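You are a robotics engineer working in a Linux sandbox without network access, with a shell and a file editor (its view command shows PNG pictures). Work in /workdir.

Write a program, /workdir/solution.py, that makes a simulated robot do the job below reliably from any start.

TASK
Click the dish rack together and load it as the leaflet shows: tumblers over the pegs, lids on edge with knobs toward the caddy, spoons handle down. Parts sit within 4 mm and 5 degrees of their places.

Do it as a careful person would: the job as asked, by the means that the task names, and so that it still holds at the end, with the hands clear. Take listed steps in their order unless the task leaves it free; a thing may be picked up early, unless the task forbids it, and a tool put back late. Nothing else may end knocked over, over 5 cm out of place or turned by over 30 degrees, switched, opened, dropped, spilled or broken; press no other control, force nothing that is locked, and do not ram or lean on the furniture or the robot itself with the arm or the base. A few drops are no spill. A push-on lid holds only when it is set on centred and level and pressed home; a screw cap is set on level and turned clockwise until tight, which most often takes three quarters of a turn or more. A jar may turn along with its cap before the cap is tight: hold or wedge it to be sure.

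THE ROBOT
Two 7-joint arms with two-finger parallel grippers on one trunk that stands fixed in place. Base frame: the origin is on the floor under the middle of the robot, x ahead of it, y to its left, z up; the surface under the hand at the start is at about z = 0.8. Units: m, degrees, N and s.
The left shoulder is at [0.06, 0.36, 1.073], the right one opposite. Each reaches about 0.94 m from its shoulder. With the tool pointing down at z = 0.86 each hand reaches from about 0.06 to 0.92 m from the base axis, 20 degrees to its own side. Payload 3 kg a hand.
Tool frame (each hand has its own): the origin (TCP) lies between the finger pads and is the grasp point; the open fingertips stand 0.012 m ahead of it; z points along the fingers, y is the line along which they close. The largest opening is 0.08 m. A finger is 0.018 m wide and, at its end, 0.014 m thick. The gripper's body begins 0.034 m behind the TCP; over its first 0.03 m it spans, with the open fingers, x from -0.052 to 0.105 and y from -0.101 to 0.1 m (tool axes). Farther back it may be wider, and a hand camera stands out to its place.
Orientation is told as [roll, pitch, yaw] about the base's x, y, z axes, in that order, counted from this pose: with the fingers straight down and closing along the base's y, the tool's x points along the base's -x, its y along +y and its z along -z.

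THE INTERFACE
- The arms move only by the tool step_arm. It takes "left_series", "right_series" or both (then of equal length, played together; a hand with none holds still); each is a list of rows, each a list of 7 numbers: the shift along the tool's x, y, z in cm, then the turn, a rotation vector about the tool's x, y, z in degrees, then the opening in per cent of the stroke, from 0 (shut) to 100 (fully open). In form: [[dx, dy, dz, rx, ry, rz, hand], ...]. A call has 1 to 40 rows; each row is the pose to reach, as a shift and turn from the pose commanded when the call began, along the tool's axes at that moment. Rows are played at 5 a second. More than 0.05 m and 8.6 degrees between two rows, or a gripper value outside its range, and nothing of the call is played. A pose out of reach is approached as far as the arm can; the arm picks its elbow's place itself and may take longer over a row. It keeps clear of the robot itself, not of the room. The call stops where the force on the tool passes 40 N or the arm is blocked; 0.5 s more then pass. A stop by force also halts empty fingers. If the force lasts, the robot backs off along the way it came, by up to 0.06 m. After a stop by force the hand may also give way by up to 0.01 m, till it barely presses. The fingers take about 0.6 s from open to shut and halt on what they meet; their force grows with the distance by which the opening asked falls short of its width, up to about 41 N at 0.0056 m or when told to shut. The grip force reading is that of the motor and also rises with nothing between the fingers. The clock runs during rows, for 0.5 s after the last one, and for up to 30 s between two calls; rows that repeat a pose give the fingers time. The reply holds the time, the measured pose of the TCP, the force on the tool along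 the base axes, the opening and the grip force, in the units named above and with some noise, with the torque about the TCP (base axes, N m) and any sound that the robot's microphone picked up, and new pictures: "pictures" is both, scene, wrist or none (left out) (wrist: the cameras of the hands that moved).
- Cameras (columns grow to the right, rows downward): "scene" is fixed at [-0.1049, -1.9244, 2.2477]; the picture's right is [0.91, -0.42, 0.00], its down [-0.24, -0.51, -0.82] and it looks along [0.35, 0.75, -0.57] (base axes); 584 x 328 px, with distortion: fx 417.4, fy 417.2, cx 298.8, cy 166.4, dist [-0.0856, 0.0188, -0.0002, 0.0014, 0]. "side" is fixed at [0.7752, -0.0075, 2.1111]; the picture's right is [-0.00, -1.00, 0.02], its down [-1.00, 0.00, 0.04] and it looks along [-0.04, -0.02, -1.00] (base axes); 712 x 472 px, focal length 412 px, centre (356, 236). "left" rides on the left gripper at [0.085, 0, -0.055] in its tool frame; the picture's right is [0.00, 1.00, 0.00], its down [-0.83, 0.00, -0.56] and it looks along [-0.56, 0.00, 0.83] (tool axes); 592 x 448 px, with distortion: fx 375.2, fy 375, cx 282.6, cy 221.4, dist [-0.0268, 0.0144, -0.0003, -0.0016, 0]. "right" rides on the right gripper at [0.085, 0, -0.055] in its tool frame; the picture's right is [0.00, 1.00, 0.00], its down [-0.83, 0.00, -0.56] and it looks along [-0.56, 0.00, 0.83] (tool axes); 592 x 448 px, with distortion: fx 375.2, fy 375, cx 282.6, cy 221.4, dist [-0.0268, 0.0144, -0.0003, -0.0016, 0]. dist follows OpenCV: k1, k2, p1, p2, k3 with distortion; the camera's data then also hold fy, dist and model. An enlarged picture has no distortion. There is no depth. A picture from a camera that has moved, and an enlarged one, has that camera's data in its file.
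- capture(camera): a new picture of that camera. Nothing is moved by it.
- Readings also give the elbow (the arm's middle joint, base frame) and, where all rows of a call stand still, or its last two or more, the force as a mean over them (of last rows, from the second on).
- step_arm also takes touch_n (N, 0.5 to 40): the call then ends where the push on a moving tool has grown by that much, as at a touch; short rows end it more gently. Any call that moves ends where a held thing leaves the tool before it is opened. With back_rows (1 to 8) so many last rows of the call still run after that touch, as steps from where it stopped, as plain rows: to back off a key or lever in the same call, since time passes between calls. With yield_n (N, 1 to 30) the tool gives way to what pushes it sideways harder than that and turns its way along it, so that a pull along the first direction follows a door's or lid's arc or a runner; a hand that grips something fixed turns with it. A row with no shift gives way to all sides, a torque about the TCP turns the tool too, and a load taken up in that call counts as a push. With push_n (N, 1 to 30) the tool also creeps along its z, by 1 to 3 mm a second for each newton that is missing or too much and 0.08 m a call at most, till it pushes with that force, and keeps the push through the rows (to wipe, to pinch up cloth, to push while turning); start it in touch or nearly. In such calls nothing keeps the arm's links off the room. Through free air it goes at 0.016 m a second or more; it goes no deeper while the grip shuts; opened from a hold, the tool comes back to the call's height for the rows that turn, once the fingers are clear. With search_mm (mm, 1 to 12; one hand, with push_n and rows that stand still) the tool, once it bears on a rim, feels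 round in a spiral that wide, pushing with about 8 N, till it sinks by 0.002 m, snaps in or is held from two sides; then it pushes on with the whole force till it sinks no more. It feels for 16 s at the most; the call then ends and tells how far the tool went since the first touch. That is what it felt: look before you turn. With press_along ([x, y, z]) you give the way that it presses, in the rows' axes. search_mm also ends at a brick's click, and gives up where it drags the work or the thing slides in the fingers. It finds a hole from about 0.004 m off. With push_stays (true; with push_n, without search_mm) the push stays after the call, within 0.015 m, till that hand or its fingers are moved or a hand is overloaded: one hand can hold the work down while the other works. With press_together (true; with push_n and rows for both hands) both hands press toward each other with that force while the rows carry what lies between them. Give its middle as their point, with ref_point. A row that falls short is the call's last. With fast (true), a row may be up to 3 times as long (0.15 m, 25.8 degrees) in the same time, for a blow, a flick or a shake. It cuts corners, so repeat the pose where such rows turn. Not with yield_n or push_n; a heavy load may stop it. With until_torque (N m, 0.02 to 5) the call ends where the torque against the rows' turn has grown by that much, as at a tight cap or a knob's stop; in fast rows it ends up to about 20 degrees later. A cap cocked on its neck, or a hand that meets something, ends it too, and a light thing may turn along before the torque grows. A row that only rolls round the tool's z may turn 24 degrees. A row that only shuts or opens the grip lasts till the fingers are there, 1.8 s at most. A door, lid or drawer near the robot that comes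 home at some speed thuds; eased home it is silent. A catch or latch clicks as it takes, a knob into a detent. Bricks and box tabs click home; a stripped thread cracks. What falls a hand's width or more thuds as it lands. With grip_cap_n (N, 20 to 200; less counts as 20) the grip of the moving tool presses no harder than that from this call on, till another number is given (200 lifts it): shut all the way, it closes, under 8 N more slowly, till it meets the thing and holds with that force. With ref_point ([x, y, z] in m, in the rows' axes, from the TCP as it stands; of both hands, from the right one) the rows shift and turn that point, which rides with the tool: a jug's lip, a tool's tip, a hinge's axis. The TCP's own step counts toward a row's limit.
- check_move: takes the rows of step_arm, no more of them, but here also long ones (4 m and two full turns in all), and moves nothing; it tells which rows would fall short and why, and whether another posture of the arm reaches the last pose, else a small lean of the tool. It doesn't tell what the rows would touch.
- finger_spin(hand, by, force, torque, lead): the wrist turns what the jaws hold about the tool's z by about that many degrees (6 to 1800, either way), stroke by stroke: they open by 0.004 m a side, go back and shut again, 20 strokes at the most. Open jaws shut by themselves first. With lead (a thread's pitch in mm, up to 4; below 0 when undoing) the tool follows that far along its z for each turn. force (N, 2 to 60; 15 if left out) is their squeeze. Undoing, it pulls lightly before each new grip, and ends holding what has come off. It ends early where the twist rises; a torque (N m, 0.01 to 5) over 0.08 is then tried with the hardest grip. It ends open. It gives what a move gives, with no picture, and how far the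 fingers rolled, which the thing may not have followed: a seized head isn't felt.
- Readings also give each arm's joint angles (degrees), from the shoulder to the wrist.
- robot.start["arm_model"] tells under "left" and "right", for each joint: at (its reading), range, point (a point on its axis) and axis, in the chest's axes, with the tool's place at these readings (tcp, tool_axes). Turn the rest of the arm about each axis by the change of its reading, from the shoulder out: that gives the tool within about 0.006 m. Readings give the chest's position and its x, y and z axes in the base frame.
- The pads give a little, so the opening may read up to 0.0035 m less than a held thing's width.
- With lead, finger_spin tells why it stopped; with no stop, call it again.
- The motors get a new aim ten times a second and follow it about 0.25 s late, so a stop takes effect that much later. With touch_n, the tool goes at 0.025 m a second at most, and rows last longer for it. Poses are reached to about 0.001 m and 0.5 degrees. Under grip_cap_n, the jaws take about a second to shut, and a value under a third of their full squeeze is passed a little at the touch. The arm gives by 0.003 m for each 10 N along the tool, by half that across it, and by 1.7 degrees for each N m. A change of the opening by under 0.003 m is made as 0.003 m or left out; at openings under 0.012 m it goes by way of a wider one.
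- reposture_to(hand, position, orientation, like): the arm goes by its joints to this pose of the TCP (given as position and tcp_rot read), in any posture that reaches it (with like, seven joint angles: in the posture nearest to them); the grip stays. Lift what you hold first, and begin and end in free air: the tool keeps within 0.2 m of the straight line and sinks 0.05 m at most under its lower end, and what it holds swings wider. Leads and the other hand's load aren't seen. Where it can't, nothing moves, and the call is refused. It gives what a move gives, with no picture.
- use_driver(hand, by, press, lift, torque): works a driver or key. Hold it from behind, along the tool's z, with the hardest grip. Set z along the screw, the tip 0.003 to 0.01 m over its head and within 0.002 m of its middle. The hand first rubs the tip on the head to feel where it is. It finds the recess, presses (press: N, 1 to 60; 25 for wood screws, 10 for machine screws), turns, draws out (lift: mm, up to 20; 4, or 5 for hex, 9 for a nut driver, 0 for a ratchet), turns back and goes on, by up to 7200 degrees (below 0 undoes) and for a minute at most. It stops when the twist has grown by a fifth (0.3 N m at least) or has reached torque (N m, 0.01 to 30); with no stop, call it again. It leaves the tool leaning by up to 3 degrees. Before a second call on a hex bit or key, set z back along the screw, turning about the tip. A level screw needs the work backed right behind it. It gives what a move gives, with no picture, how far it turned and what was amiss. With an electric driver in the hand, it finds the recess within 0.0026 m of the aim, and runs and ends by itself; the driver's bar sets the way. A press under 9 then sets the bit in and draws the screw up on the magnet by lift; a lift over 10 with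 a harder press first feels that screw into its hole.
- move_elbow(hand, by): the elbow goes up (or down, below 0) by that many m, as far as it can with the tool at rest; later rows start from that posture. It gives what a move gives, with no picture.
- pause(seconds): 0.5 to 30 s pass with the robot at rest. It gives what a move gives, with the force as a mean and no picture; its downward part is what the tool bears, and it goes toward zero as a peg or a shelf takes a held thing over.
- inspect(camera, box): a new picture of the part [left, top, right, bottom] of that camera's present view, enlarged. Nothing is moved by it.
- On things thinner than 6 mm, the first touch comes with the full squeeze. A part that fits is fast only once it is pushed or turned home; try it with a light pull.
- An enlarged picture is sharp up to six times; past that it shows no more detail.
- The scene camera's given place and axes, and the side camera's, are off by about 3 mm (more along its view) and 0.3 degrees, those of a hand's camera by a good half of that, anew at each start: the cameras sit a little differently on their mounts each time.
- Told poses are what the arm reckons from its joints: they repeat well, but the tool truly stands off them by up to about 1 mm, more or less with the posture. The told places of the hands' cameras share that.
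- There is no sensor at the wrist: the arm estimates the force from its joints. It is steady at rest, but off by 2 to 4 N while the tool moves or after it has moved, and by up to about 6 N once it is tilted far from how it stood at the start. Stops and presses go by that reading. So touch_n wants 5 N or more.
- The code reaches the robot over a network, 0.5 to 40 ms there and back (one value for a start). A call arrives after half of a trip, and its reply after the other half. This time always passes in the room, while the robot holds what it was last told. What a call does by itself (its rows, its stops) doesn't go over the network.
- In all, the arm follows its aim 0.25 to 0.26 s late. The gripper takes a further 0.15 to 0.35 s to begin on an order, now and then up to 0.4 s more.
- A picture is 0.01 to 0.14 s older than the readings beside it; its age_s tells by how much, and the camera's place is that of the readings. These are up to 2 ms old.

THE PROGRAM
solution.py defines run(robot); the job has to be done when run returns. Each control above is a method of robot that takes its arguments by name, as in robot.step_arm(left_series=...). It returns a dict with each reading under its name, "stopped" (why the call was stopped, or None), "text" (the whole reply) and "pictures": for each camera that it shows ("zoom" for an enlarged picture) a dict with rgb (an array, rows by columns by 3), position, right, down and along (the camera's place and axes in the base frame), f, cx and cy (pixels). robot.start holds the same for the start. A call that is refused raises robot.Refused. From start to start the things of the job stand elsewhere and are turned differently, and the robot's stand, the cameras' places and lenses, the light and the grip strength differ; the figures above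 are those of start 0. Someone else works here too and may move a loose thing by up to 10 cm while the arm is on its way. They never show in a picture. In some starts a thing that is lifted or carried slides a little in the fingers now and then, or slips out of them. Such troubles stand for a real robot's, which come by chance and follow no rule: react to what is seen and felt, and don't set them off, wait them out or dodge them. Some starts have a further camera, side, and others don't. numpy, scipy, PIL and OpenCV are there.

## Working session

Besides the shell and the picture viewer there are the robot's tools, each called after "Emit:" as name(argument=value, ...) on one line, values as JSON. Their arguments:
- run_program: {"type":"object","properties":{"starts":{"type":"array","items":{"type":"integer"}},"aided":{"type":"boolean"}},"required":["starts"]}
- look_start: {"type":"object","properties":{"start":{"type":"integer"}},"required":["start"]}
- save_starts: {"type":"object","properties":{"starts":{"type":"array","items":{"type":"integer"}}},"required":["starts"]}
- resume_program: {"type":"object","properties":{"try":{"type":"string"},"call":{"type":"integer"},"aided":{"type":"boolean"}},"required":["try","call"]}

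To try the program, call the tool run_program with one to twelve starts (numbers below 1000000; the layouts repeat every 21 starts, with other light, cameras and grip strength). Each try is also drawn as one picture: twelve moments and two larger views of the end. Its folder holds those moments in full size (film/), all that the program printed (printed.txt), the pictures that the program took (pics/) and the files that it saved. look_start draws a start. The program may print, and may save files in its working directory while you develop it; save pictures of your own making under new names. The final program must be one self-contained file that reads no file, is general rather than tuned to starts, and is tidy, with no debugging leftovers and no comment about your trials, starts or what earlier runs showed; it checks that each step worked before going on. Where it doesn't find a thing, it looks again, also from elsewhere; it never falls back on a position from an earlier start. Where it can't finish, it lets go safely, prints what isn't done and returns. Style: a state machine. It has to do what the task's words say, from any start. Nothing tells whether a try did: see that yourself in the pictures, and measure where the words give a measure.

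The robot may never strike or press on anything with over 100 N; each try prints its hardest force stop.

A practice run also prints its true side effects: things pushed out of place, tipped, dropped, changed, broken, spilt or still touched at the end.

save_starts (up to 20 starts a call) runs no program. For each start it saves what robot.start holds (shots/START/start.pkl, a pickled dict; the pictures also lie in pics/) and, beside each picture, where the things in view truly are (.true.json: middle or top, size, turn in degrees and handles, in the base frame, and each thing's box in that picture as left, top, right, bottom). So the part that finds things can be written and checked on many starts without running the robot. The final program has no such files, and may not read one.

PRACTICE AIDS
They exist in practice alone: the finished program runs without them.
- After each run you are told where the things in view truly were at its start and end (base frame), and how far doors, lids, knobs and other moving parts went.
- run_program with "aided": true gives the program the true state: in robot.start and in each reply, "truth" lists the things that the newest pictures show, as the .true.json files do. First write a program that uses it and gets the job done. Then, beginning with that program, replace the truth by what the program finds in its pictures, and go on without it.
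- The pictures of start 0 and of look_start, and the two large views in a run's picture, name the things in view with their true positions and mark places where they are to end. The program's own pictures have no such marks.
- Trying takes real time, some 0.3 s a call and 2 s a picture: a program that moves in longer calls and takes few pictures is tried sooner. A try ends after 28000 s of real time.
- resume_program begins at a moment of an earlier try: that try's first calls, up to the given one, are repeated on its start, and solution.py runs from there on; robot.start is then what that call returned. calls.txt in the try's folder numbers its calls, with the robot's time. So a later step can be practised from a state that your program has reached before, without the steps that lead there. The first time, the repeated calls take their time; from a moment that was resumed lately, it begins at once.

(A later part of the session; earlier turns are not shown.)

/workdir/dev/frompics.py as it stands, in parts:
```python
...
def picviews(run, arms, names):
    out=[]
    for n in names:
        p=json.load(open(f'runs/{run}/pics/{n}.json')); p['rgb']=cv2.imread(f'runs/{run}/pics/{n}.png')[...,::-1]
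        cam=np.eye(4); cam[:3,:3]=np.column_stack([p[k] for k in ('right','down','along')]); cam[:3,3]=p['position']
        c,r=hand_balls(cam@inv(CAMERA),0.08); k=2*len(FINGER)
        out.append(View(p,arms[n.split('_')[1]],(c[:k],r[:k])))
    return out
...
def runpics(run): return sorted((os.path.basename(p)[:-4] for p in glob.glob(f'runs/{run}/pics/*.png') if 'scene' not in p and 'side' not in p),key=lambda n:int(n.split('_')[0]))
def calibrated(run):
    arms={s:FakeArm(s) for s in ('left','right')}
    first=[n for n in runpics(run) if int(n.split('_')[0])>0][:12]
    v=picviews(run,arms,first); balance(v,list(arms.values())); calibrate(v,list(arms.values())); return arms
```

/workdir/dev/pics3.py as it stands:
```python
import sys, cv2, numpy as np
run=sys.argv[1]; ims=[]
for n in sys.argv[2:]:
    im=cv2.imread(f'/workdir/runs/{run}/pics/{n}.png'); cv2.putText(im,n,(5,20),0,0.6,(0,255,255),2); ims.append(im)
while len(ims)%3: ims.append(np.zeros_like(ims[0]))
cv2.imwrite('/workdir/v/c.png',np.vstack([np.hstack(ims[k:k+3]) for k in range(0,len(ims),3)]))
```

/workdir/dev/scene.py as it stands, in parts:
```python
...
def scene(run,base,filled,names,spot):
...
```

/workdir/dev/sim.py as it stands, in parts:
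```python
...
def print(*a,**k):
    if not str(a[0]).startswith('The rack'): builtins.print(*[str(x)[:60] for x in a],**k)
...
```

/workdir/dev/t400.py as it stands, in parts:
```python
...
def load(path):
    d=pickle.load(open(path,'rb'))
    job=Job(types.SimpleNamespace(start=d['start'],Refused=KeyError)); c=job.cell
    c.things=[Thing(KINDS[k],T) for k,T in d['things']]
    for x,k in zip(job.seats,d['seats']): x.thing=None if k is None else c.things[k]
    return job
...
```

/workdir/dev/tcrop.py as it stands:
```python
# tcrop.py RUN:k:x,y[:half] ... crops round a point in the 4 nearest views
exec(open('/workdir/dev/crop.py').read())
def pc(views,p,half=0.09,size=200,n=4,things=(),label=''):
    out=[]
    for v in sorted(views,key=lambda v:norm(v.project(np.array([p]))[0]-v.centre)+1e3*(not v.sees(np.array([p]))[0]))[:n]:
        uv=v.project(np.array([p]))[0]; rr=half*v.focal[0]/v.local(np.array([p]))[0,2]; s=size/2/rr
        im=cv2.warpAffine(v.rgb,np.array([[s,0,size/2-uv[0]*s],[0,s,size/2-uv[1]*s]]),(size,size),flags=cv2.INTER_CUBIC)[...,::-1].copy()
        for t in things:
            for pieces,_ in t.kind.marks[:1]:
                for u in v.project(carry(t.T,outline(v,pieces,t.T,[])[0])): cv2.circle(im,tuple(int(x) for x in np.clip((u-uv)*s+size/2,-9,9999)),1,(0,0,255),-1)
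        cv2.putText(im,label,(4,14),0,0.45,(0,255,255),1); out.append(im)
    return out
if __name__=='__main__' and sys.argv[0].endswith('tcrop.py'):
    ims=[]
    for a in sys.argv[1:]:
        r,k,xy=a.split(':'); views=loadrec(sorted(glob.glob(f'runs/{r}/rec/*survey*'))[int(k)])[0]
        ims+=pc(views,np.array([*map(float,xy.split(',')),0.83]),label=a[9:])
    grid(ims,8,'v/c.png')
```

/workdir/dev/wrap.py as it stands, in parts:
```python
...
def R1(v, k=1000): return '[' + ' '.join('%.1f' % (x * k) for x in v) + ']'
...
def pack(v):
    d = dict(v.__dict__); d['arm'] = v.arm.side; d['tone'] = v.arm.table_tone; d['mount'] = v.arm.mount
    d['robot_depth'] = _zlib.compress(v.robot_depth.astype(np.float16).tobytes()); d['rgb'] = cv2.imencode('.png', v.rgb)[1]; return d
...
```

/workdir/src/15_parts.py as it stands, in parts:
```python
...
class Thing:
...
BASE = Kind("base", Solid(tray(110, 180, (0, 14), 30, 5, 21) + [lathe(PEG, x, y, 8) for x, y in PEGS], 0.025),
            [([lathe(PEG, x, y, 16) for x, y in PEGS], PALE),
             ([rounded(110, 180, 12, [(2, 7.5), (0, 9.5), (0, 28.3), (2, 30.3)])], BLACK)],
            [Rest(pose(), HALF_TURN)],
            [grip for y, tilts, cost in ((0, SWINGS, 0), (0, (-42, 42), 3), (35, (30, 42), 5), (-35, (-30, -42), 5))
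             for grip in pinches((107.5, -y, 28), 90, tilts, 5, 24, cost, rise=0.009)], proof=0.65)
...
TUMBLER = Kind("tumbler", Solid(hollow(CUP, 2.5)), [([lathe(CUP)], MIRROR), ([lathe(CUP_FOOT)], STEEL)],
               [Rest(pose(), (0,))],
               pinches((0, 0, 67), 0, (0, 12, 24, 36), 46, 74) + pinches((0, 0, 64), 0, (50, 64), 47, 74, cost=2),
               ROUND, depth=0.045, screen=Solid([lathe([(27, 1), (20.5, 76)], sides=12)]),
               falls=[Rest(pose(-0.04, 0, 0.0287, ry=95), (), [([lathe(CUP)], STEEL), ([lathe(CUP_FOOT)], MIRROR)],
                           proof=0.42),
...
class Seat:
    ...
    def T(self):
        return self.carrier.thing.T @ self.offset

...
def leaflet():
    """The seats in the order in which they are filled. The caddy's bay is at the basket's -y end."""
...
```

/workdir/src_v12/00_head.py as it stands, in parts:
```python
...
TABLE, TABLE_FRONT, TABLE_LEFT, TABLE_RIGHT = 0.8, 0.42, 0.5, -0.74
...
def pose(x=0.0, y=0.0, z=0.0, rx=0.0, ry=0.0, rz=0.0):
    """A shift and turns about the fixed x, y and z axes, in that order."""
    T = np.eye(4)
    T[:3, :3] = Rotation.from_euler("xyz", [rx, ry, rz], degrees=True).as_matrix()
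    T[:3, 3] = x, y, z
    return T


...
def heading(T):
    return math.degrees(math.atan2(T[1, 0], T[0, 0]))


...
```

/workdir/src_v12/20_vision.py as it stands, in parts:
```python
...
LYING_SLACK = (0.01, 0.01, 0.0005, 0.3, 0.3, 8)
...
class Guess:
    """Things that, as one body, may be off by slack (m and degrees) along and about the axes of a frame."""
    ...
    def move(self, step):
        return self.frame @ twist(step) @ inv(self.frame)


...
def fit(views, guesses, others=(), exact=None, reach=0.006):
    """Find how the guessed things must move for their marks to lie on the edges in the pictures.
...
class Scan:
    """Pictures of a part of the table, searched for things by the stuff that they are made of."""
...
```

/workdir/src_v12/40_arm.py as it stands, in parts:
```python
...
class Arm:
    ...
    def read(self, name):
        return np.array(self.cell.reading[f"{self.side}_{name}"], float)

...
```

```bash
cd /workdir && python dev/pics3.py 047_start339 537_left 539_left 584_left 586_left 631_left 633_left; sed -n '530,548p' runs/047_start339/calls.txt; ls runs/047_start339/pics | awk -F_ '$1>470 && $1<545' | grep png | tr '\n' ' '; sed -n 300,322p src/50_job.py
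```

```text
530 782.3 s capture
531 784.4 s reposture_to
532 815.1 s reposture_to
533 816.2 s reposture_to
534 818.9 s reposture_to
535 819.0 s capture
536 820.1 s step_arm
537 820.2 s capture
538 822.2 s step_arm
539 823.2 s step_arm
540 825.1 s step_arm
541 826.7 s step_arm
542 829.4 s reposture_to
543 831.2 s reposture_to
544 832.0 s reposture_to
545 834.6 s step_arm
546 836.0 s reposture_to
547 836.0 s capture
548 838.9 s reposture_to
472_right.png 473_left.png 479_right.png 480_left.png 484_left.png 486_left.png 498_left.png 500_left.png 502_left.png 504_left.png 506_left.png 508_left.png 511_left.png 513_left.png 517_right.png 519_right.png 521_right.png 523_right.png 525_right.png 527_right.png 530_right.png 537_left.png 539_left.png                 cell.things.remove(thing)
            raise Trouble(f"no arm can bring a {seat.kind.name} to its seat")
        self.parks = self.move is detour
        self.entry = seat.carrier and inv(seat.T) @ self.move.last.end
        return self.approach

    def approach(self):
        """Close in on the thing, checking on the way that it is still there."""
        move, arm, thing = self.move, self.move.arm, self.move.thing
        thing.T = move.start
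        arm.other.travel(arm.other.home)
        if arm.opening < 0.08:
            arm.set_jaws(0.08)
        arm.travel(move.take.q_empty)
        self.locate(STANDING_SLACK)
        arm.opening, catch = move.take.grip.opening, move.take.grip.T
        stopped = arm.line(shifted(thing.T @ catch, 0.35 * move.take.way), pace=0.03)["stopped"]
        if not stopped:
            match = settle([arm.look()], thing, self.cell.things, STANDING_SLACK)
            if match.support < 0.25:
                raise Trouble(f"the {thing.kind.name} is no longer where it was")
            thing.T = move.start = match.move @ thing.T
            stopped = arm.line(thing.T @ catch, touch_n=10)["stopped"]
```

View /workdir/v/c.png

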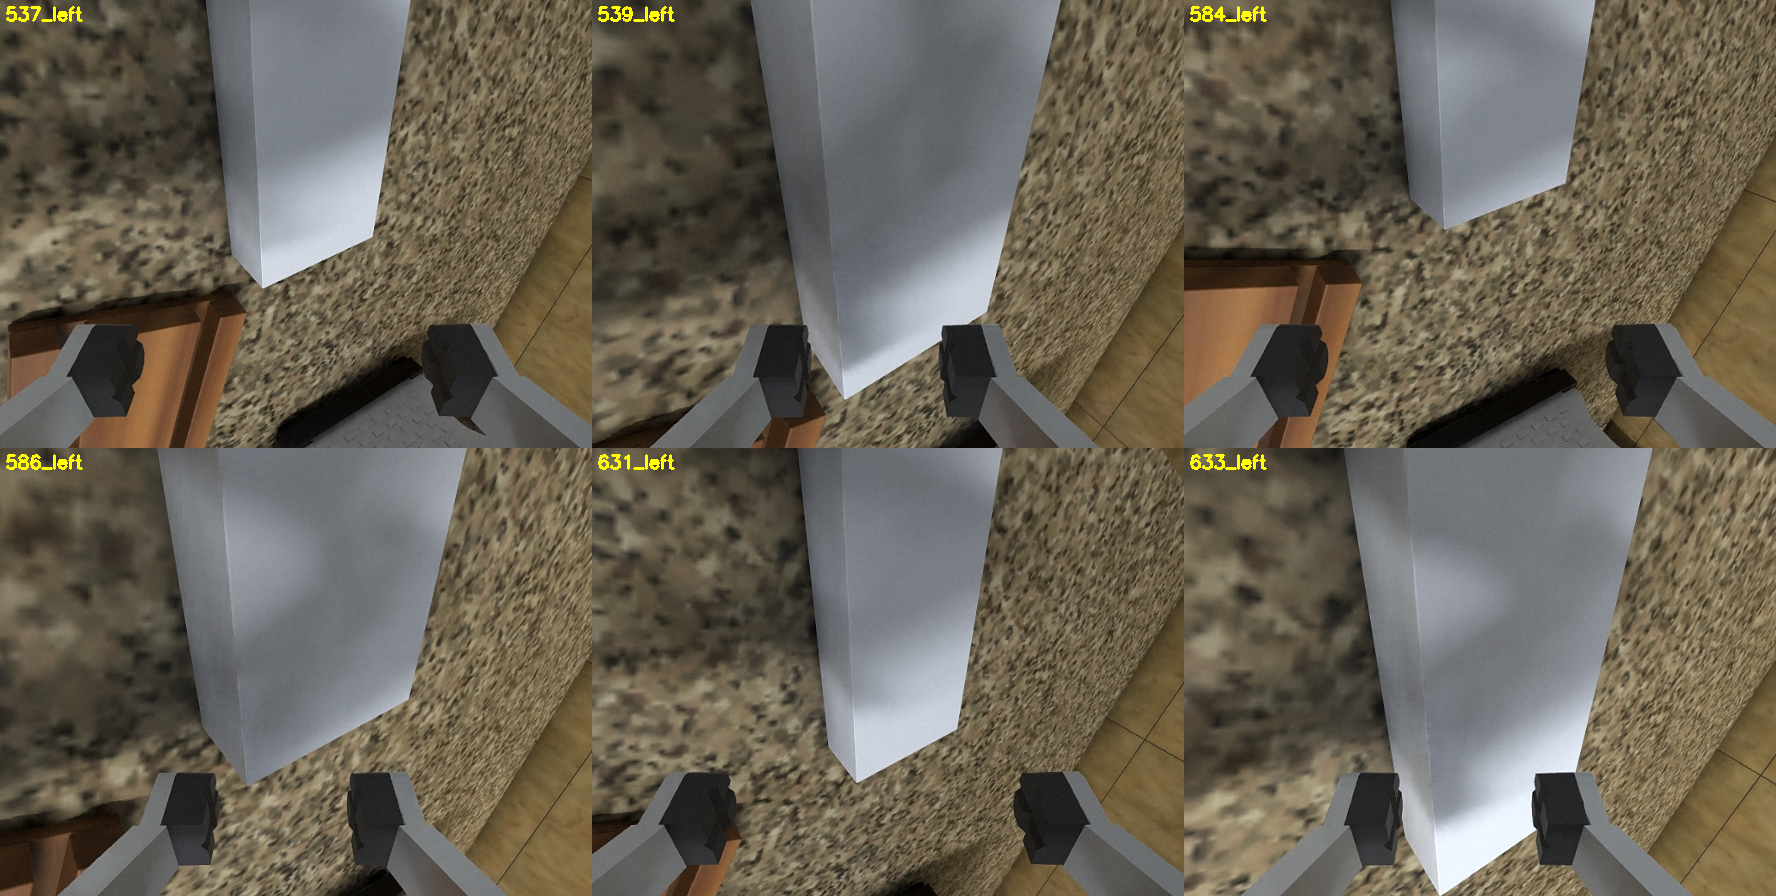

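```bash
cd /workdir && cat src/20_vision.py
```

```text
# ---------------------------------------------------------------- pictures

GLOBE = unit([p for p in itertools.product(range(-2, 3), repeat=3) if any(p)])
LYING_SLACK = (0.01, 0.01, 0.0005, 0.3, 0.3, 8)
FALLEN_SLACK = (0.01, 0.01, 0.01, 10, 10, 10)
ASLANT_SLACK = (0.004, 0.004, 0.003, 3, 3, 3)
VIEW_SLACK = (0.0004, 0.0004, 0.0004, 0.06, 0.06, 0.06)
OTHER_ARM_SLACK = (0.0015, 0.0015, 0.001, 0.2, 0.2, 0.2)


class View:
    """A picture of a hand camera, with the balls of the robot that may stand in it."""

    def __init__(self, picture, arm, balls):
        self.rgb = np.ascontiguousarray(picture["rgb"])
        self.height, self.width = self.rgb.shape[:2]
        self.focal = np.array([picture["f"], picture.get("fy", picture["f"])], float)
        self.centre = np.array([picture["cx"], picture["cy"]], float) - 0.5
        self.dist = np.array(picture.get("dist", np.zeros(5)), float)
        self.told = np.eye(4)
        axes = np.column_stack([picture[k] for k in ("right", "down", "along")])
        self.told[:3, :3] = Rotation.from_matrix(axes).as_matrix()
        self.told[:3, 3] = picture["position"]
        self.arm = arm
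        self.robot_depth = np.full((self.height, self.width), np.inf, np.float32)
        centres, radii = self.local(balls[0]), balls[1] + 0.003
        for k in np.argsort(-centres[:, 2]):
            if centres[k, 2] > 0:
                self.fill(self.robot_depth, centres[k] + radii[k] * GLOBE, centres[k, 2])

    @property
    def T(self):
        return self.told @ self.arm.mount

    def local(self, points):
        return carry(inv(self.T), points)

    def pixels(self, local):
        depth = np.maximum(local[..., 2], 0.005)
        x, y = local[..., 0] / depth, local[..., 1] / depth
        k1, k2, p1, p2, k3 = self.dist
        r = np.minimum(x * x + y * y, 1.5)
        near = r < 1.5
        bent = np.stack([x * k + near * (2 * p1 * x * y + p2 * (r + 2 * x * x)),
                         y * k + near * (p1 * (r + 2 * y * y) + 2 * p2 * x * y)], -1)
        return bent * self.focal + self.centre

    def project(self, points):
        return self.pixels(self.local(points))

    def fill(self, image, local, value):
        corners = cv2.convexHull(np.round(np.clip(self.pixels(local), -2e4, 2e4) * 8).astype(np.int32))
        cv2.fillConvexPoly(image, corners, float(value), shift=3)

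    def lookup(self, image, uv):
        u, v = np.moveaxis(np.round(np.clip(uv, 0, (self.width - 1, self.height - 1))).astype(int), -1, 0)
        return image[v, u]

    def sees(self, points, things=()):
        """Which points are in the picture and hidden neither by the robot nor by these things."""
        local = self.local(points)
        uv = self.pixels(local)
        seen = (local[..., 2] > 0.02) & (uv > 3).all(-1) & (uv < (self.width - 4, self.height - 4)).all(-1)
        seen &= self.lookup(self.robot_depth, uv) > local[..., 2]
        for thing in things:
            seen[seen] = ~thing.hides(self.T[:3, 3], points[seen])
        return seen

    def layer(self, mix):
        """The picture, smoothed a little, as a mix of its colours or, with no mix, in colour."""
        rgb = cv2.GaussianBlur(self.rgb.astype(np.float32) / 255, (0, 0), 0.7)
        return rgb if mix is None else rgb @ np.array(mix, np.float32)

    def tones(self):
        """Lightness, blueness and redness of each pixel against the bare table, as log ratios."""
        log = np.log(cv2.GaussianBlur(self.rgb.astype(np.float32), (0, 0), 1.0) + 6)
        return log @ np.array([(1 / 3, -1, 1), (1 / 3, 0, -1), (1 / 3, 1, 0)], np.float32) - self.arm.table_tone


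def sample(image, uv):
    uv = uv.astype(np.float32)
    return cv2.remap(image, uv[..., 0], uv[..., 1], cv2.INTER_LINEAR, borderMode=cv2.BORDER_REPLICATE)


def outline(view, pieces, T, others, spacing=3.0):
    """Visible points on the outer contour of the pieces: their place on the thing and their normal in the picture."""
    points, normals = [np.zeros((0, 3))], [np.zeros((0, 2))]
    covered = np.zeros((view.height, view.width), np.uint8)
    eye = inv(view.T) @ T
    for piece in pieces:
        local = carry(eye, piece)
        uv = view.pixels(local)
        if local[:, 2].min() < 0.01 or (uv.max(0) < 0).any() or (uv.min(0) > (view.width, view.height)).any():
            continue
        view.fill(covered, local, 1)
        a = cv2.convexHull(uv.astype(np.float32), returnPoints=False).ravel()
        b = np.roll(a, -1)
        edges = uv[b] - uv[a]
        lengths = norm(edges, axis=1) + 1e-9
        ends = np.cumsum(lengths)
        marks = np.arange(spacing / 2, min(ends[-1], 2e4), spacing)
        k = np.searchsorted(ends, marks)
        share = (1 - (ends[k] - marks) / lengths[k])[:, None]
        za, zb = local[a[k], 2:], local[b[k], 2:]
        share = share * za / (share * za + (1 - share) * zb)
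        points.append(piece[a[k]] * (1 - share) + piece[b[k]] * share)
        normal = np.c_[edges[k, 1], -edges[k, 0]] / lengths[k, None]
        normals.append(normal * np.sign(((uv[a[k]] - uv.mean(0)) * normal).sum(1))[:, None])
    points, normals = np.vstack(points), np.vstack(normals)
    beside = view.pixels(carry(eye, points)) + 2.0 * normals
    outer = np.flatnonzero(view.lookup(covered, beside) == 0)
    outer = outer[np.unique(np.floor(beside[outer] / (0.8 * spacing)) @ (1, 1e5), return_index=True)[1]]
    outer = outer[view.sees(carry(T, points[outer]), others)]
    return points[outer], normals[outer]


def edge_offsets(image, uv, normals, reach):
    """How far along each normal the picture's edge lies, and how strong it is."""
    steps = np.arange(-reach - 1.5, reach + 1.6, 0.5)
    tangents = normals[:, ::-1] * (1, -1)
    line = uv[:, None] + steps[None, :, None] * normals[:, None]
    profile = sum(sample(image, line + side * tangents[:, None]) for side in (-1.3, 0, 1.3)) / 3
    fall = profile[:, :-4] - profile[:, 4:]
    fall = norm(fall, axis=-1) / 1.4 if fall.ndim == 3 else fall
    steps = steps[2:-2]
    peak = (fall[:, 1:-1] >= fall[:, :-2]) & (fall[:, 1:-1] > fall[:, 2:])
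    k = 1 + np.argmax(peak * fall[:, 1:-1] * np.exp(-0.5 * (steps[1:-1] / reach) ** 2), axis=1)
    rows = np.arange(len(k))
    before, here, after = fall[rows, k - 1], fall[rows, k], fall[rows, k + 1]
    offset = steps[k] + np.clip(0.25 * (after - before) / np.maximum(2 * here - before - after, 1e-6), -0.5, 0.5)
    return offset, np.maximum(here, 0) * peak[rows, k - 1]


@dataclass
class Guess:
    """Things that, as one body, may be off by slack (m and degrees) along and about the axes of a frame."""
    things: list
    slack: tuple
    frame: np.ndarray = None

    def __post_init__(self):
        if self.frame is None:
            self.frame = pose(*self.things[0].middle)

    def move(self, step):
        return self.frame @ twist(step) @ inv(self.frame)


@dataclass
class Match:
    """The move that fits, the share of the contour that the pictures bear out, and the length of that contour.

    Weakest is that share among the stretches of contour that fix the least certain level direction.
    """
    move: np.ndarray
    support: float = 0.0
    weakest: float = 0.0
    length: int = 0

    @property
    def proof(self):
        return min(self.support, self.weakest + 0.15)


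def fit(views, guesses, others=(), exact=None, reach=0.006):
    """Find how the guessed things must move for their marks to lie on the edges in the pictures.

    Every view but the exact one may be a little off as a whole, the more so if it is the other arm's.
    """
    movers = guesses + [Guess([], (0,) * 6 if view is exact else VIEW_SLACK if exact is None or view.arm is exact.arm
                              else OTHER_ARM_SLACK, guesses[0].frame) for view in views]
    others = [other for other in others if all(other not in guess.things for guess in guesses)]
    sigma = np.concatenate([np.r_[mover.slack[:3], np.radians(mover.slack[3:])] for mover in movers]) + 1e-7
    offset = np.zeros((len(movers), 6))
    layer = functools.cache(View.layer)
    for reach in reach / 2 ** np.arange(round(math.log2(reach / 0.0004))):
        moves = [np.array([mover.move(now + step) for step in 1e-5 * np.eye(7, 6, -1)])
                 for mover, now in zip(movers, offset)]
        parts = [(g, thing.T, Thing(thing.kind, moves[g][0] @ thing.T))
                 for g, guess in enumerate(guesses) for thing in guess.things]
        rows, facts, swelling = [], [], []
        for (g, guessed, thing), (v, view) in itertools.product(parts, enumerate(views, len(guesses))):
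            screens = others + thing.screens + [other for _, _, other in parts if other is not thing]
            T = moves[v][0] @ thing.T
            for pieces, stuff in thing.kind.marks:
                points, normals = outline(view, pieces, T, screens)
                if len(points) < 6:
                    continue
                local = view.local(carry(T, points))
                uv, zoom = view.pixels(local), view.focal[0] / np.median(local[:, 2])
                span = float(np.clip(reach * zoom, 2.5, 20))
                miss, strength = edge_offsets(layer(view, stuff.edge), uv, normals, span)
                row = np.zeros((len(miss), len(movers), 6))
                for k, nudged in ((g, moves[v][0] @ moves[g][1:] @ guessed), (v, moves[v][1:] @ thing.T)):
                    row[:, k] = ((view.project(carry(nudged, points)) - uv) * normals).sum(2).T * 1e5
                rows.append(row.reshape(len(miss), -1))
                facts.append(np.broadcast_arrays(miss, np.clip(strength / 0.04 - 0.3, 0, 1), span / 3.5, g))
                swelling.append(0.2 + 0.0002 * zoom)
        if not rows:
            return [Match(np.eye(4)) for _ in guesses]
        miss, weight, scale, owner = np.hstack(facts)
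        J = np.c_[np.vstack(rows), np.repeat(np.eye(len(rows)), [len(row) for row in rows], 0)]
        stiffness = np.r_[sigma, swelling] ** -2
        pull = stiffness * np.r_[offset.ravel(), np.zeros(len(rows))]
        step = np.zeros(J.shape[1])
        for _ in range(8):
            w = 0.1 * weight / (scale ** 2 + (miss - J @ step) ** 2)
            step = np.linalg.solve(J.T * w @ J + np.diag(stiffness), J.T * w @ miss - pull)
        offset = offset + step[:offset.size].reshape(-1, 6)
    borne = weight * (np.abs(miss - J @ step) < 1.4 * scale)
    matches = []
    for g, guess in enumerate(guesses):
        level = unit(J[owner == g, 6 * g:6 * g + 3]) @ guess.frame[:2, :3].T
        shares = eigvalsh(level.T * borne[owner == g] @ level, level.T @ level + np.eye(2))
        support = borne[owner == g].sum() / max(len(level), 1)
        matches.append(Match(guess.move(offset[g]), support, shares[0], len(level)))
    return matches


def settle(views, thing, others, slack, exact=None):
    """Fit a thing that stands level or, if that is borne out clearly better, lies aslant as on the mat's edge."""
    match, = fit(views, [Guess([thing], slack)], others, exact)
    if match.support < 0.8:
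        aslant, = fit(views, [Guess([thing], ASLANT_SLACK)], others, exact)
        sunk = not thing.fallen and (thing.middle - carry(aslant.move, thing.middle))[2] > 0.003
        if aslant.support > match.support + 0.1 and not sunk:
            return aslant
    return match


# ---------------------------------------------------------------- the table seen from above

class Plan:
    """A grid over the table, in which pictures are redrawn as if seen from straight above."""

    def __init__(self, grain, low=(0.36, -0.92), high=(1.2, 0.66)):
        self.grain, self.low = grain, np.array(low)
        self.xy = np.stack(np.meshgrid(*(np.arange(a, b, grain) for a, b in zip(low, high)), indexing="ij"), -1)

    def locate(self, view, height):
        """The pixels of the grid's points at a height, and which of them the view sees steeply enough."""
        points = np.dstack([self.xy, np.full(self.xy.shape[:2], TABLE + height)])
        seen = view.T[2, 3] - TABLE > 0.6 * norm(points - view.T[:3, 3], axis=-1)
        uv = np.zeros(self.xy.shape, np.float32)
        uv[seen] = view.project(points[seen])
        seen[seen] = view.sees(points[seen])
        return uv, seen

    def redraw(self, view, image):
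        uv, seen = self.locate(view, 0.0)
        return sample(image, uv), seen


def grain_matches(plan, first, second):
    """Places where a patch of the table's grain lies in two redrawn pictures."""
    (a, seen_a), (b, seen_b) = first, second
    both = cv2.erode((seen_a & seen_b).astype(np.uint8), np.ones((37, 37)), borderValue=0)
    pairs = []
    for i, j in np.argwhere(both[::28, ::28]) * 28:
        score = cv2.matchTemplate(b[i - 18:i + 19, j - 18:j + 19], a[i - 11:i + 12, j - 11:j + 12],
                                  cv2.TM_CCOEFF_NORMED)
        u, v = np.unravel_index(score.argmax(), score.shape)
        if score[u, v] > 0.75 and 0 < u < 14 and 0 < v < 14:
            peak = score[u - 1:u + 2, v - 1:v + 2]
            slope = np.array([peak[2, 1] - peak[0, 1], peak[1, 2] - peak[1, 0]]) / 2
            skew = (peak[0, 2] + peak[2, 0] - peak[0, 0] - peak[2, 2]) / 4
            bend = np.array([[2 * peak[1, 1] - peak[0, 1] - peak[2, 1], skew],
                             [skew, 2 * peak[1, 1] - peak[1, 0] - peak[1, 2]]])
            if np.linalg.eigvalsh(bend)[0] > 0.04:
                shift = np.linalg.solve(bend, slope) + (u - 7, v - 7)
                pairs.append((plan.xy[i, j], plan.xy[i, j] + plan.grain * shift))
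    return np.array(pairs).reshape(-1, 2, 2)


def calibrate(views, arms):
    """Correct the cameras' mounts so that all pictures agree on where the table's grain lies."""
    plan = Plan(0.0012)
    drawn = [plan.redraw(view, view.layer(BLACK.edge)) for view in views]
    unknowns = 6 * (len(arms) + len(views))
    rows, misses = [np.zeros((0, unknowns))], [np.zeros(0)]
    for a, b in itertools.combinations(range(len(views)), 2):
        pairs = grain_matches(plan, drawn[a], drawn[b])
        J = np.zeros((len(pairs), 2, unknowns))
        for k, spots, sign in ((a, pairs[:, 0], 1), (b, pairs[:, 1], -1)):
            rays = views[k].local(np.c_[spots, np.full(len(spots), TABLE)])
            for n, step in enumerate(1e-5 * np.eye(6)):
                T = views[k].T @ twist(step)
                along = rays @ T[:3, :3].T
                moved = T[:2, 3] + along[:, :2] * (TABLE - T[2, 3]) / along[:, 2:]
                for first in (arms.index(views[k].arm), len(arms) + k):
                    J[:, :, 6 * first + n] += sign * (moved - spots) * 1e5
        rows.append(J.reshape(-1, unknowns))
        misses.append((pairs[:, 1] - pairs[:, 0]).ravel())
    J, miss = np.vstack(rows), np.concatenate(misses)
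    sigma = np.repeat([0.0018, 0.003] * len(arms) + [0.0003, 0.0004] * len(views), 3)
    fix = np.zeros(unknowns)
    for scale in np.geomspace(0.003, 0.0003, 10):
        w = 0.3 * scale ** 2 / (scale ** 2 + (miss - J @ fix) ** 2) ** 2
        fix = np.linalg.solve(J.T * w @ J + np.diag(sigma ** -2), J.T * w @ miss)
    for k, arm in enumerate(arms):
        arm.mount = arm.mount @ twist(fix[6 * k:6 * k + 6])


def balance(views, arms):
    """Take each camera's colour of the bare table, which is the commonest warm tone on it."""
    plan = Plan(0.008, (0.44, -0.65), (0.95, 0.48))
    for arm in arms:
        drawn = [plan.redraw(view, view.tones()) for view in views if view.arm is arm]
        tones = np.vstack([tone[seen] for tone, seen in drawn])
        warm = np.abs(tones[:, 1] - np.percentile(tones[:, 1], 22)) < 0.12
        arm.table_tone = arm.table_tone + np.median(tones[warm], 0)


# ---------------------------------------------------------------- finding things

LEVEL = 0.008


def ground(things, spots):
    """The height at which what falls on these spots comes to lie: on the table or in the basket."""
    height = np.full(spots.shape[:-1], TABLE)
    for basket in (thing for thing in things if thing.kind is BASKET):
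        inside = (np.abs((spots - basket.T[:2, 3]) @ basket.T[:2, :2]) < BASKET.solid.high[:2]).all(-1)
        height[inside] = basket.T[2, 3] + 0.019
    return height


@functools.cache
def probes(kind, rest):
    """For each coloured mark of a thing in one of its rests: points just inside it and points beside it."""
    rng, found = np.random.default_rng(0), []
    for pieces, stuff in rest.marks or kind.marks:
        if stuff.ranges:
            solid = Solid([carry(rest.T, piece) for piece in pieces])
            points = rng.uniform(solid.low - (0.012, 0.012, 0), solid.high + (0.012, 0.012, 0), (12000, 3))
            gap = solid.distance(points, 0.02)
            inside, outside = (gap < -0.001) & (gap > -0.008), (gap > 0.005) & (gap < 0.011)
            found.append((stuff, points[inside][:100], points[outside][:100]))
    return found


class Scan:
    """Pictures of a part of the table, searched for things by the stuff that they are made of."""

    def __init__(self, views, known=(), low=(0.38, -0.79), high=(1.12, 0.57)):
        self.views, self.known = views, list(known)
        self.plan = Plan(0.005, np.subtract(low, 0.3), np.add(high, 0.3))
        self.tones = [view.tones() for view in views]
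        self.levels = {}
        for thing in known:
            self.blank(thing)

    def explain(self, thing):
        self.known.append(thing)
        self.blank(thing)

    def blank(self, thing):
        """Blank the pixels that a thing accounts for; in a raised basket only its load accounts for any."""
        roofs = [carry(other.T, BASKET.solid.corners) for other in self.known
                 if other.kind is BASKET and other.T[2, 3] > max(thing.foot[2] - 0.01, TABLE + 0.05)]
        for (view, tones), (pieces, stuff) in itertools.product(zip(self.views, self.tones), thing.kind.marks):
            covered = np.zeros(tones.shape[:2], np.uint8)
            for piece, value in [(carry(thing.T, piece), 1) for piece in pieces] + [(roof, 0) for roof in roofs]:
                local = view.local(piece)
                if local[:, 2].min() > 0.01:
                    view.fill(covered, local, value)
            covered = cv2.dilate(covered, np.ones((5, 5))) > 0
            if stuff.ranges:
                covered[covered] = stuff.likeness(tones[covered]) > 0.2
            tones[covered] = -99

    def share(self, stuff, level):
        """How much the points at one height look like the stuff: on average, and in the view that shows it least."""
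        if level not in self.levels:
            drawn = (self.plan.locate(view, level * LEVEL) for view in self.views)
            self.levels[level] = [(np.int32(np.flatnonzero(seen)), np.int16(uv[seen].round())) for uv, seen in drawn]
        shape = self.plan.xy.shape[:2]
        total, count, least = np.zeros((3, shape[0] * shape[1]), np.float32) + np.float32([[0], [0.4], [1]])
        for tones, (cells, uv) in zip(self.tones, self.levels[level]):
            like = stuff.likeness(tones[uv[:, 1], uv[:, 0]])
            total[cells] += like
            count[cells] += 1
            least[cells] = np.minimum(least[cells], like)
        least[count < 1] = 0.3
        return (total / count).reshape(shape), least.reshape(shape)

    def candidates(self, kind, rest):
        """Scores and poses at which the colours fit a thing in one of its rests; the best come first."""
        share = functools.cache(self.share)
        rows, columns = np.subtract(self.plan.xy.shape[:2], 120)
        best, turns = np.zeros((2, rows, columns), np.float32)
        for yaw in rest.yaws:
            score = np.ones((rows, columns), np.float32)
            for stuff, *sides in probes(kind, rest):
                inside, outside = sums = np.zeros((2, rows, columns), np.float32)
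                for side, points in enumerate(sides):
                    cells = np.round(carry(pose(z=0.002, rz=yaw), points) / (self.plan.grain, self.plan.grain, LEVEL))
                    for i, j, level in np.clip(cells, -60, 60).astype(int) + (60, 60, 0):
                        sums[side] += share(stuff, level)[side][i:i + rows, j:j + columns]
                    sums[side] /= len(points)
                score *= inside * np.maximum(1 - outside, 0) ** 0.25
            turns[score > best] = yaw
            best = np.maximum(best, score)
        best **= 1 / len(probes(kind, rest))
        peaks = np.argwhere((best == cv2.dilate(best, np.ones((7, 7)))) & (best > 0.25))
        return [(best[i, j], pose(*self.plan.xy[i + 60, j + 60], TABLE, rz=turns[i, j]) @ rest.T)
                for i, j in peaks[np.argsort(-best[tuple(peaks.T)])]]

    def tumbled(self, kind, rest, spot):
        """Poses of any turn and height, about a spot, at which the colours fit a thing; the best come first."""
        rng = np.random.default_rng(len(self.known))
        origin, grain = np.r_[self.plan.low, TABLE], np.array([self.plan.grain, self.plan.grain, LEVEL])
        floor = ground(self.known, self.plan.xy)
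        heights = np.arange(TABLE, floor.max() + 0.2, LEVEL)
        marks = [(np.stack([self.share(stuff, level) for level in range(len(heights))], -1), sides)
                 for stuff, *sides in probes(kind, rest)]
        self.levels.clear()
        corners = carry(rest.T, kind.solid.corners[ConvexHull(kind.solid.corners).vertices])

        def score(T):
            below = ground(self.known, T[:, :2, 3])
            T[:, 2, 3] += np.maximum(below - carry(T, corners)[..., 2].min(1), 0)
            total = np.ones(len(T))
            for volumes, sides in marks:
                inside, outside = (map_coordinates(volume, ((carry(T, points) - origin) / grain).T, order=1).mean(0)
                                   for volume, points in zip(volumes, sides))
                total *= inside * np.maximum(1 - outside, 0) ** 0.25
            return total ** (1 / len(marks)) - (T[:, 2, 3] - below) - 0.3 * norm(T[:, :2, 3] - spot, axis=1)

        volumes, (inside, _) = marks[0]
        x, y = np.split(self.plan.xy, 2, axis=2)
        on_table = (x > TABLE_FRONT) & (y < TABLE_LEFT) & (y > TABLE_RIGHT) & (heights >= floor[..., None])
        cells = np.argwhere(on_table & (volumes[0] >= volumes[0][on_table].max() / 20))
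        points = origin + cells * grain
        weight = volumes[0][tuple(cells.T)] ** 4 * np.exp(-norm(points[:, :2] - spot, axis=1) / 0.1) + 1e-12
        T = twist(np.c_[rng.choice(points, 30000, p=weight / weight.sum()), Rotation.random(30000, rng).as_rotvec()])
        T = T @ twist(np.c_[-rng.choice(inside, len(T)), np.zeros((len(T), 3))])
        T = T[np.argsort(-np.concatenate([score(some) for some in np.split(T, 10)]))[:150]]
        for size in np.geomspace(1, 0.08, 16):
            steps = rng.normal(0, size * np.repeat([0.012, 0.2], 3), (30, len(T), 6))
            tries = np.concatenate([[T], T @ twist(steps.reshape(-1, 6)).reshape(30, -1, 4, 4)])
            scores = score(tries.reshape(-1, 4, 4)).reshape(31, -1)
            T = tries[scores.argmax(0), np.arange(len(T))]
        return T[np.argsort(-scores.max(0))] @ rest.T

    def refit(self, kind, fall, T):
        """The proof, the length of contour and the thing that a rough pose leads to; it must rest on something."""
        looks = replace(kind, marks=fall.marks or kind.marks)
        for reach in (0.02, 0.01):
            match, = fit(self.views, [Guess([Thing(looks, T)], FALLEN_SLACK)], self.known, reach=reach)
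            T = match.move @ T
        thing = Thing(kind, T)
        x, y, z = thing.foot
        rests = x > TABLE_FRONT - 0.03 and y > TABLE_RIGHT - 0.06 and z > TABLE - 0.008 and (
            z < TABLE + 0.012 or any(thing.touches(other, 0.008) for other in self.known))
        return match.proof * (rests and self.free(thing)), match.length, thing

    def find_fallen(self, kind, fall, spot):
        """Add a thing that lies anyhow, and tell whether there is one.

        The best fits are also tried flipped over. A flip may hide a mark, so at last the most contour found wins.
        """
        middle = pose(*kind.solid.skin.mean(0))
        flips = [middle @ pose(rx=rx, ry=ry) @ inv(middle) for rx, ry in ((0, 0), (180, 0), (0, 180))]
        poses = [T for _, T in self.candidates(kind, fall)] if fall.yaws else self.tumbled(kind, fall, spot)
        for count in (24, 12, 6):
            fitted = [self.refit(kind, fall, T) for T in kind.distinct(poses)[:count]]
            fitted.sort(key=lambda entry: -entry[0])
            poses = [thing.T @ flip for *_, thing in fitted for flip in flips]
        if not fitted or fitted[0][0] <= fall.proof:
            return False
        fitted = [fitted[0], *(self.refit(kind, fall, T) for T in poses[1:3])]
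        self.explain(max(fitted, key=lambda entry: (entry[0] - 0.25) * entry[1])[2])
        return True

    def confirm(self, things):
        """Add those of the things that the pictures still show where they were."""
        for thing in things:
            match = settle(self.views, thing, [*self.known, *things], LYING_SLACK)
            thing.T = match.move @ thing.T
            if match.support > max(thing.kind.proof, 0.65) and self.free(thing):
                self.explain(thing)

    def floor(self, T):
        """The height of the mat if the pose lies over it."""
        spots = [carry(inv(thing.T), T[:3, 3]) * (1, 1, 0) for thing in self.known if thing.kind is MAT]
        return 0.004 if any(MAT.solid.distance(spot[None], 0.01)[0] < 0.0001 for spot in spots) else 0.0

    def free(self, thing):
        return not any(thing.doubles(other) for other in self.known)

    def find(self, kind, count):
        """Add up to count further things of a kind whose colours and contours the pictures bear out."""
        if not count:
            return
        holders = [] if kind.steady else [thing.T for thing in self.known if thing.kind is HOLDER]
        candidates = [(score, Thing(kind, raised(T, self.floor(T))))
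                      for rest in kind.rests for score, T in self.candidates(kind, rest)
                      if all(apart(T, holder)[0] < 0.2 for holder in holders)]
        candidates = (pair for pair in sorted(candidates, key=lambda pair: -pair[0]) if self.free(pair[1]))
        fitted = []
        for score, thing in itertools.islice(candidates, count + 5 * len(kind.rests)):
            for _ in range(3):
                match, = fit(self.views, [Guess([thing], LYING_SLACK)], self.known, reach=0.016)
                before, thing.T = thing.T, match.move @ thing.T
                if np.less(apart(before, thing.T), (0.008, 3)).all():
                    break
            if 0.3 < match.support < 0.8:
                match = settle(self.views, thing, self.known, LYING_SLACK)
                thing.T = match.move @ thing.T
            if match.proof > kind.proof:
                fitted.append((match.support + 1.5 * score, thing))
        for _, thing in sorted(fitted, key=lambda pair: -pair[0]):
            if count and self.free(thing):
                self.explain(thing)
                count -= 1

    def patch(self, stuff, zone=True):
        """The points of the largest patch of a stuff on the table, if it is at least as large as a hand."""
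        _, labels, stats, _ = cv2.connectedComponentsWithStats(np.uint8((self.share(stuff, 0)[0] > 0.45) & zone))
        areas = np.r_[0.02, stats[1:, cv2.CC_STAT_AREA] * self.plan.grain ** 2]
        return self.plan.xy[(labels == areas.argmax()) & (labels > 0)]

    def find_furnishings(self):
        """The mat, as the rectangle round the blue patch, and the leaflet, by the left end of its lower edge."""
        blue = self.patch(BLUE)
        pale = self.patch(STEEL, (self.plan.xy[..., 0] > 0.93) & (np.abs(self.plan.xy[..., 1] + 0.4) < 0.42))
        if len(blue) and len(pale):
            middle, _, turn = cv2.minAreaRect(blue.astype(np.float32))
            self.explain(Thing(MAT, pose(*middle, TABLE, rz=wrap(turn, 90))))
            front = np.percentile(pale[:, 0], 2)
            self.explain(Thing(STAND, pose(front, pale[pale[:, 0] < front + 0.05, 1].max(), TABLE)))
```

```bash
cd /workdir && cat dev/t402.py; cat dev/frompics.py; python - <<'EOF'
import json,glob
for n in ('498_left','500_left','502_left','504_left','506_left','508_left','511_left','513_left'):
    d=json.load(open(f'runs/047_start339/pics/{n}.json')); print(n,d['position'])
EOF
python dev/pics3.py 047_start339 498_left 500_left 502_left 504_left 506_left 508_left 511_left 513_left 530_right
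```

```text
exec(open('/workdir/dev/scene.py').read())
run='045_start326'; names=runpics(run)
job,views=scene(run,(0.762,-0.101,0),19,[n for n in names if 645<=int(n.split('_')[0])<=681],(0.52,-0.17))
c=job.cell; arms=[v.arm for v in (views[0],views[-1])]
pickle.dump(dict(things=[(t.kind.name,t.T) for t in c.things],seats=[c.things.index(x.thing) if x.thing else None for x in job.seats],
   arms=[(a.mount,a.table_tone,0.08) for a in arms],start={k:v for k,v in c.robot.start.items() if k!='pictures'}),open('/tmp/state0640.pkl','wb'))
t=time.time()
try:
    job.choose(); m=job.move
    while m: print(m.arm.side,'%.1f'%m.cost,R1(m.grip.T[:3,3]),R1(m.grip.T[:3,2],1),R1(m.end[:3,3])); m=m.onward
except Trouble as e: print(e)
print(time.time()-t)
# views from the pictures of a run without records
exec(open('/workdir/dev/tcrop.py').read().split("if __name__")[0])
import json, types
def picviews(run, arms, names):
    out=[]
    for n in names:
        p=json.load(open(f'runs/{run}/pics/{n}.json')); p['rgb']=cv2.imread(f'runs/{run}/pics/{n}.png')[...,::-1]
        cam=np.eye(4); cam[:3,:3]=np.column_stack([p[k] for k in ('right','down','along')]); cam[:3,3]=p['position']
        c,r=hand_balls(cam@inv(CAMERA),0.08); k=2*len(FINGER)
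        out.append(View(p,arms[n.split('_')[1]],(c[:k],r[:k])))
    return out
class FakeArm:
    def __init__(s,side): s.side=side; s.mount=np.eye(4); s.table_tone=np.zeros(3,np.float32)
def runpics(run): return sorted((os.path.basename(p)[:-4] for p in glob.glob(f'runs/{run}/pics/*.png') if 'scene' not in p and 'side' not in p),key=lambda n:int(n.split('_')[0]))
def calibrated(run):
    arms={s:FakeArm(s) for s in ('left','right')}
    first=[n for n in runpics(run) if int(n.split('_')[0])>0][:12]
    v=picviews(run,arms,first); balance(v,list(arms.values())); calibrate(v,list(arms.values())); return arms
498_left [0.3717, 0.4384, 1.238]
500_left [0.6191, 0.3943, 1.2336]
502_left [0.6604, 0.2819, 1.2247]
504_left [0.5626, 0.1782, 1.2082]
506_left [0.5316, 0.2126, 1.2588]
508_left [0.5038, 0.3281, 1.2025]
511_left [0.5182, 0.5381, 1.1718]
513_left [0.4212, 0.3303, 1.1711]
```

View /workdir/v/c.png

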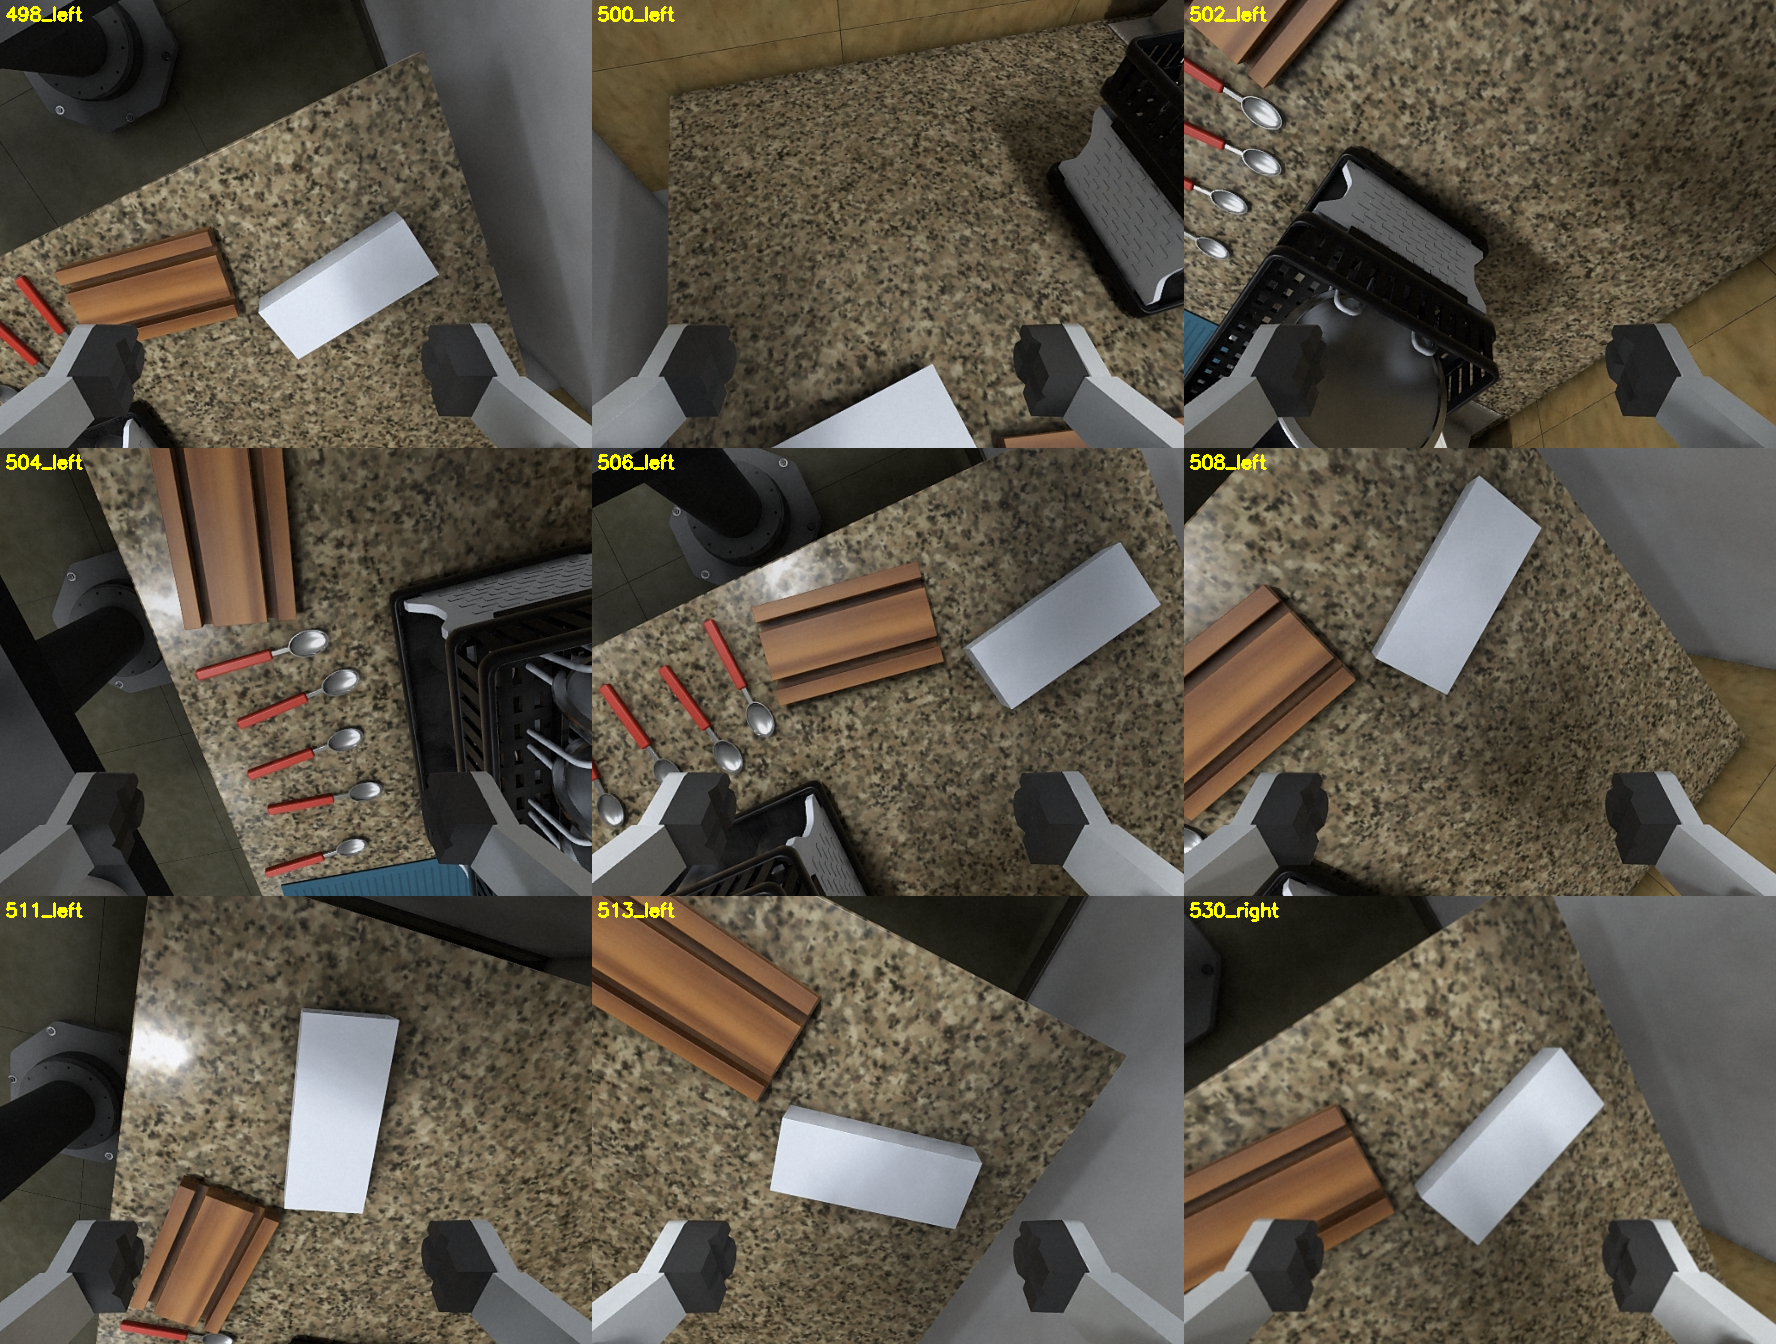

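```bash
cd /workdir && python - <<'EOF'
import re
print(open('runs/047_start339/printed.txt').read()[:10])
EOF
ls runs/047_start339; cat > dev/t412.py <<'EOF'
exec(open('/workdir/dev/scene.py').read())
run='047_start339'; names=runpics(run)
_refit=Scan.refit; TRACE=[]
def refit(s,kind,fall,T):
    out=_refit(s,kind,fall,T); TRACE.append(out); return out
Scan.refit=refit
job,views=scene(run,tuple(map(float,sys.argv[1:4])),14,[n for n in names if 498<=int(n.split('_')[0])<=530],(0.6,0.4))
for p,l,t in TRACE[-9:]: print('%.2f'%p,l,R1(t.middle),R1(t.T[:3,2],1))
pickle.dump([pack(v) for v in views] if 'pack' in globals() else None,open('/tmp/v.pkl','wb'))
EOF
grep -h "truly, at the end" -r runs/047_start339/*.txt | head -2 | cut -c1-300
```

```text
approach: 
calls.txt
film
film.png
pics
printed.txt
solution.py
```

```bash
cd /workdir && cat > dev/t413.py <<'EOF'
exec(open('/workdir/dev/scene.py').read())
run=sys.argv[1]; names=runpics(run); arms=calibrated(run)
views=picviews(run,arms,[n for n in names if int(sys.argv[2])<=int(n.split('_')[0])<=int(sys.argv[3])])
out=[]
for y in np.arange(-0.2,0.0,0.02):
    seats=leaflet(); seats[0].thing=Thing(BASE,pose(0.76,y,TABLE))
    for s in seats[1:10]: s.thing=Thing(s.kind,s.T)
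    fr=[s.thing for s in seats[:10] if s.kind is not TUMBLER]
    m,=fit(views,[Guess(fr,LYING_SLACK)],[],reach=0.016); T=m.move@fr[0].T; out.append((m.support,T[0,3],T[1,3],heading(T)))
print(max(out))
EOF
python dev/t413.py 047_start339 498 530
```

```text
(np.float64(0.4818361274333909), np.float64(0.7612990949520035), np.float64(-0.1003672707532603), -0.1321963133806008)
```

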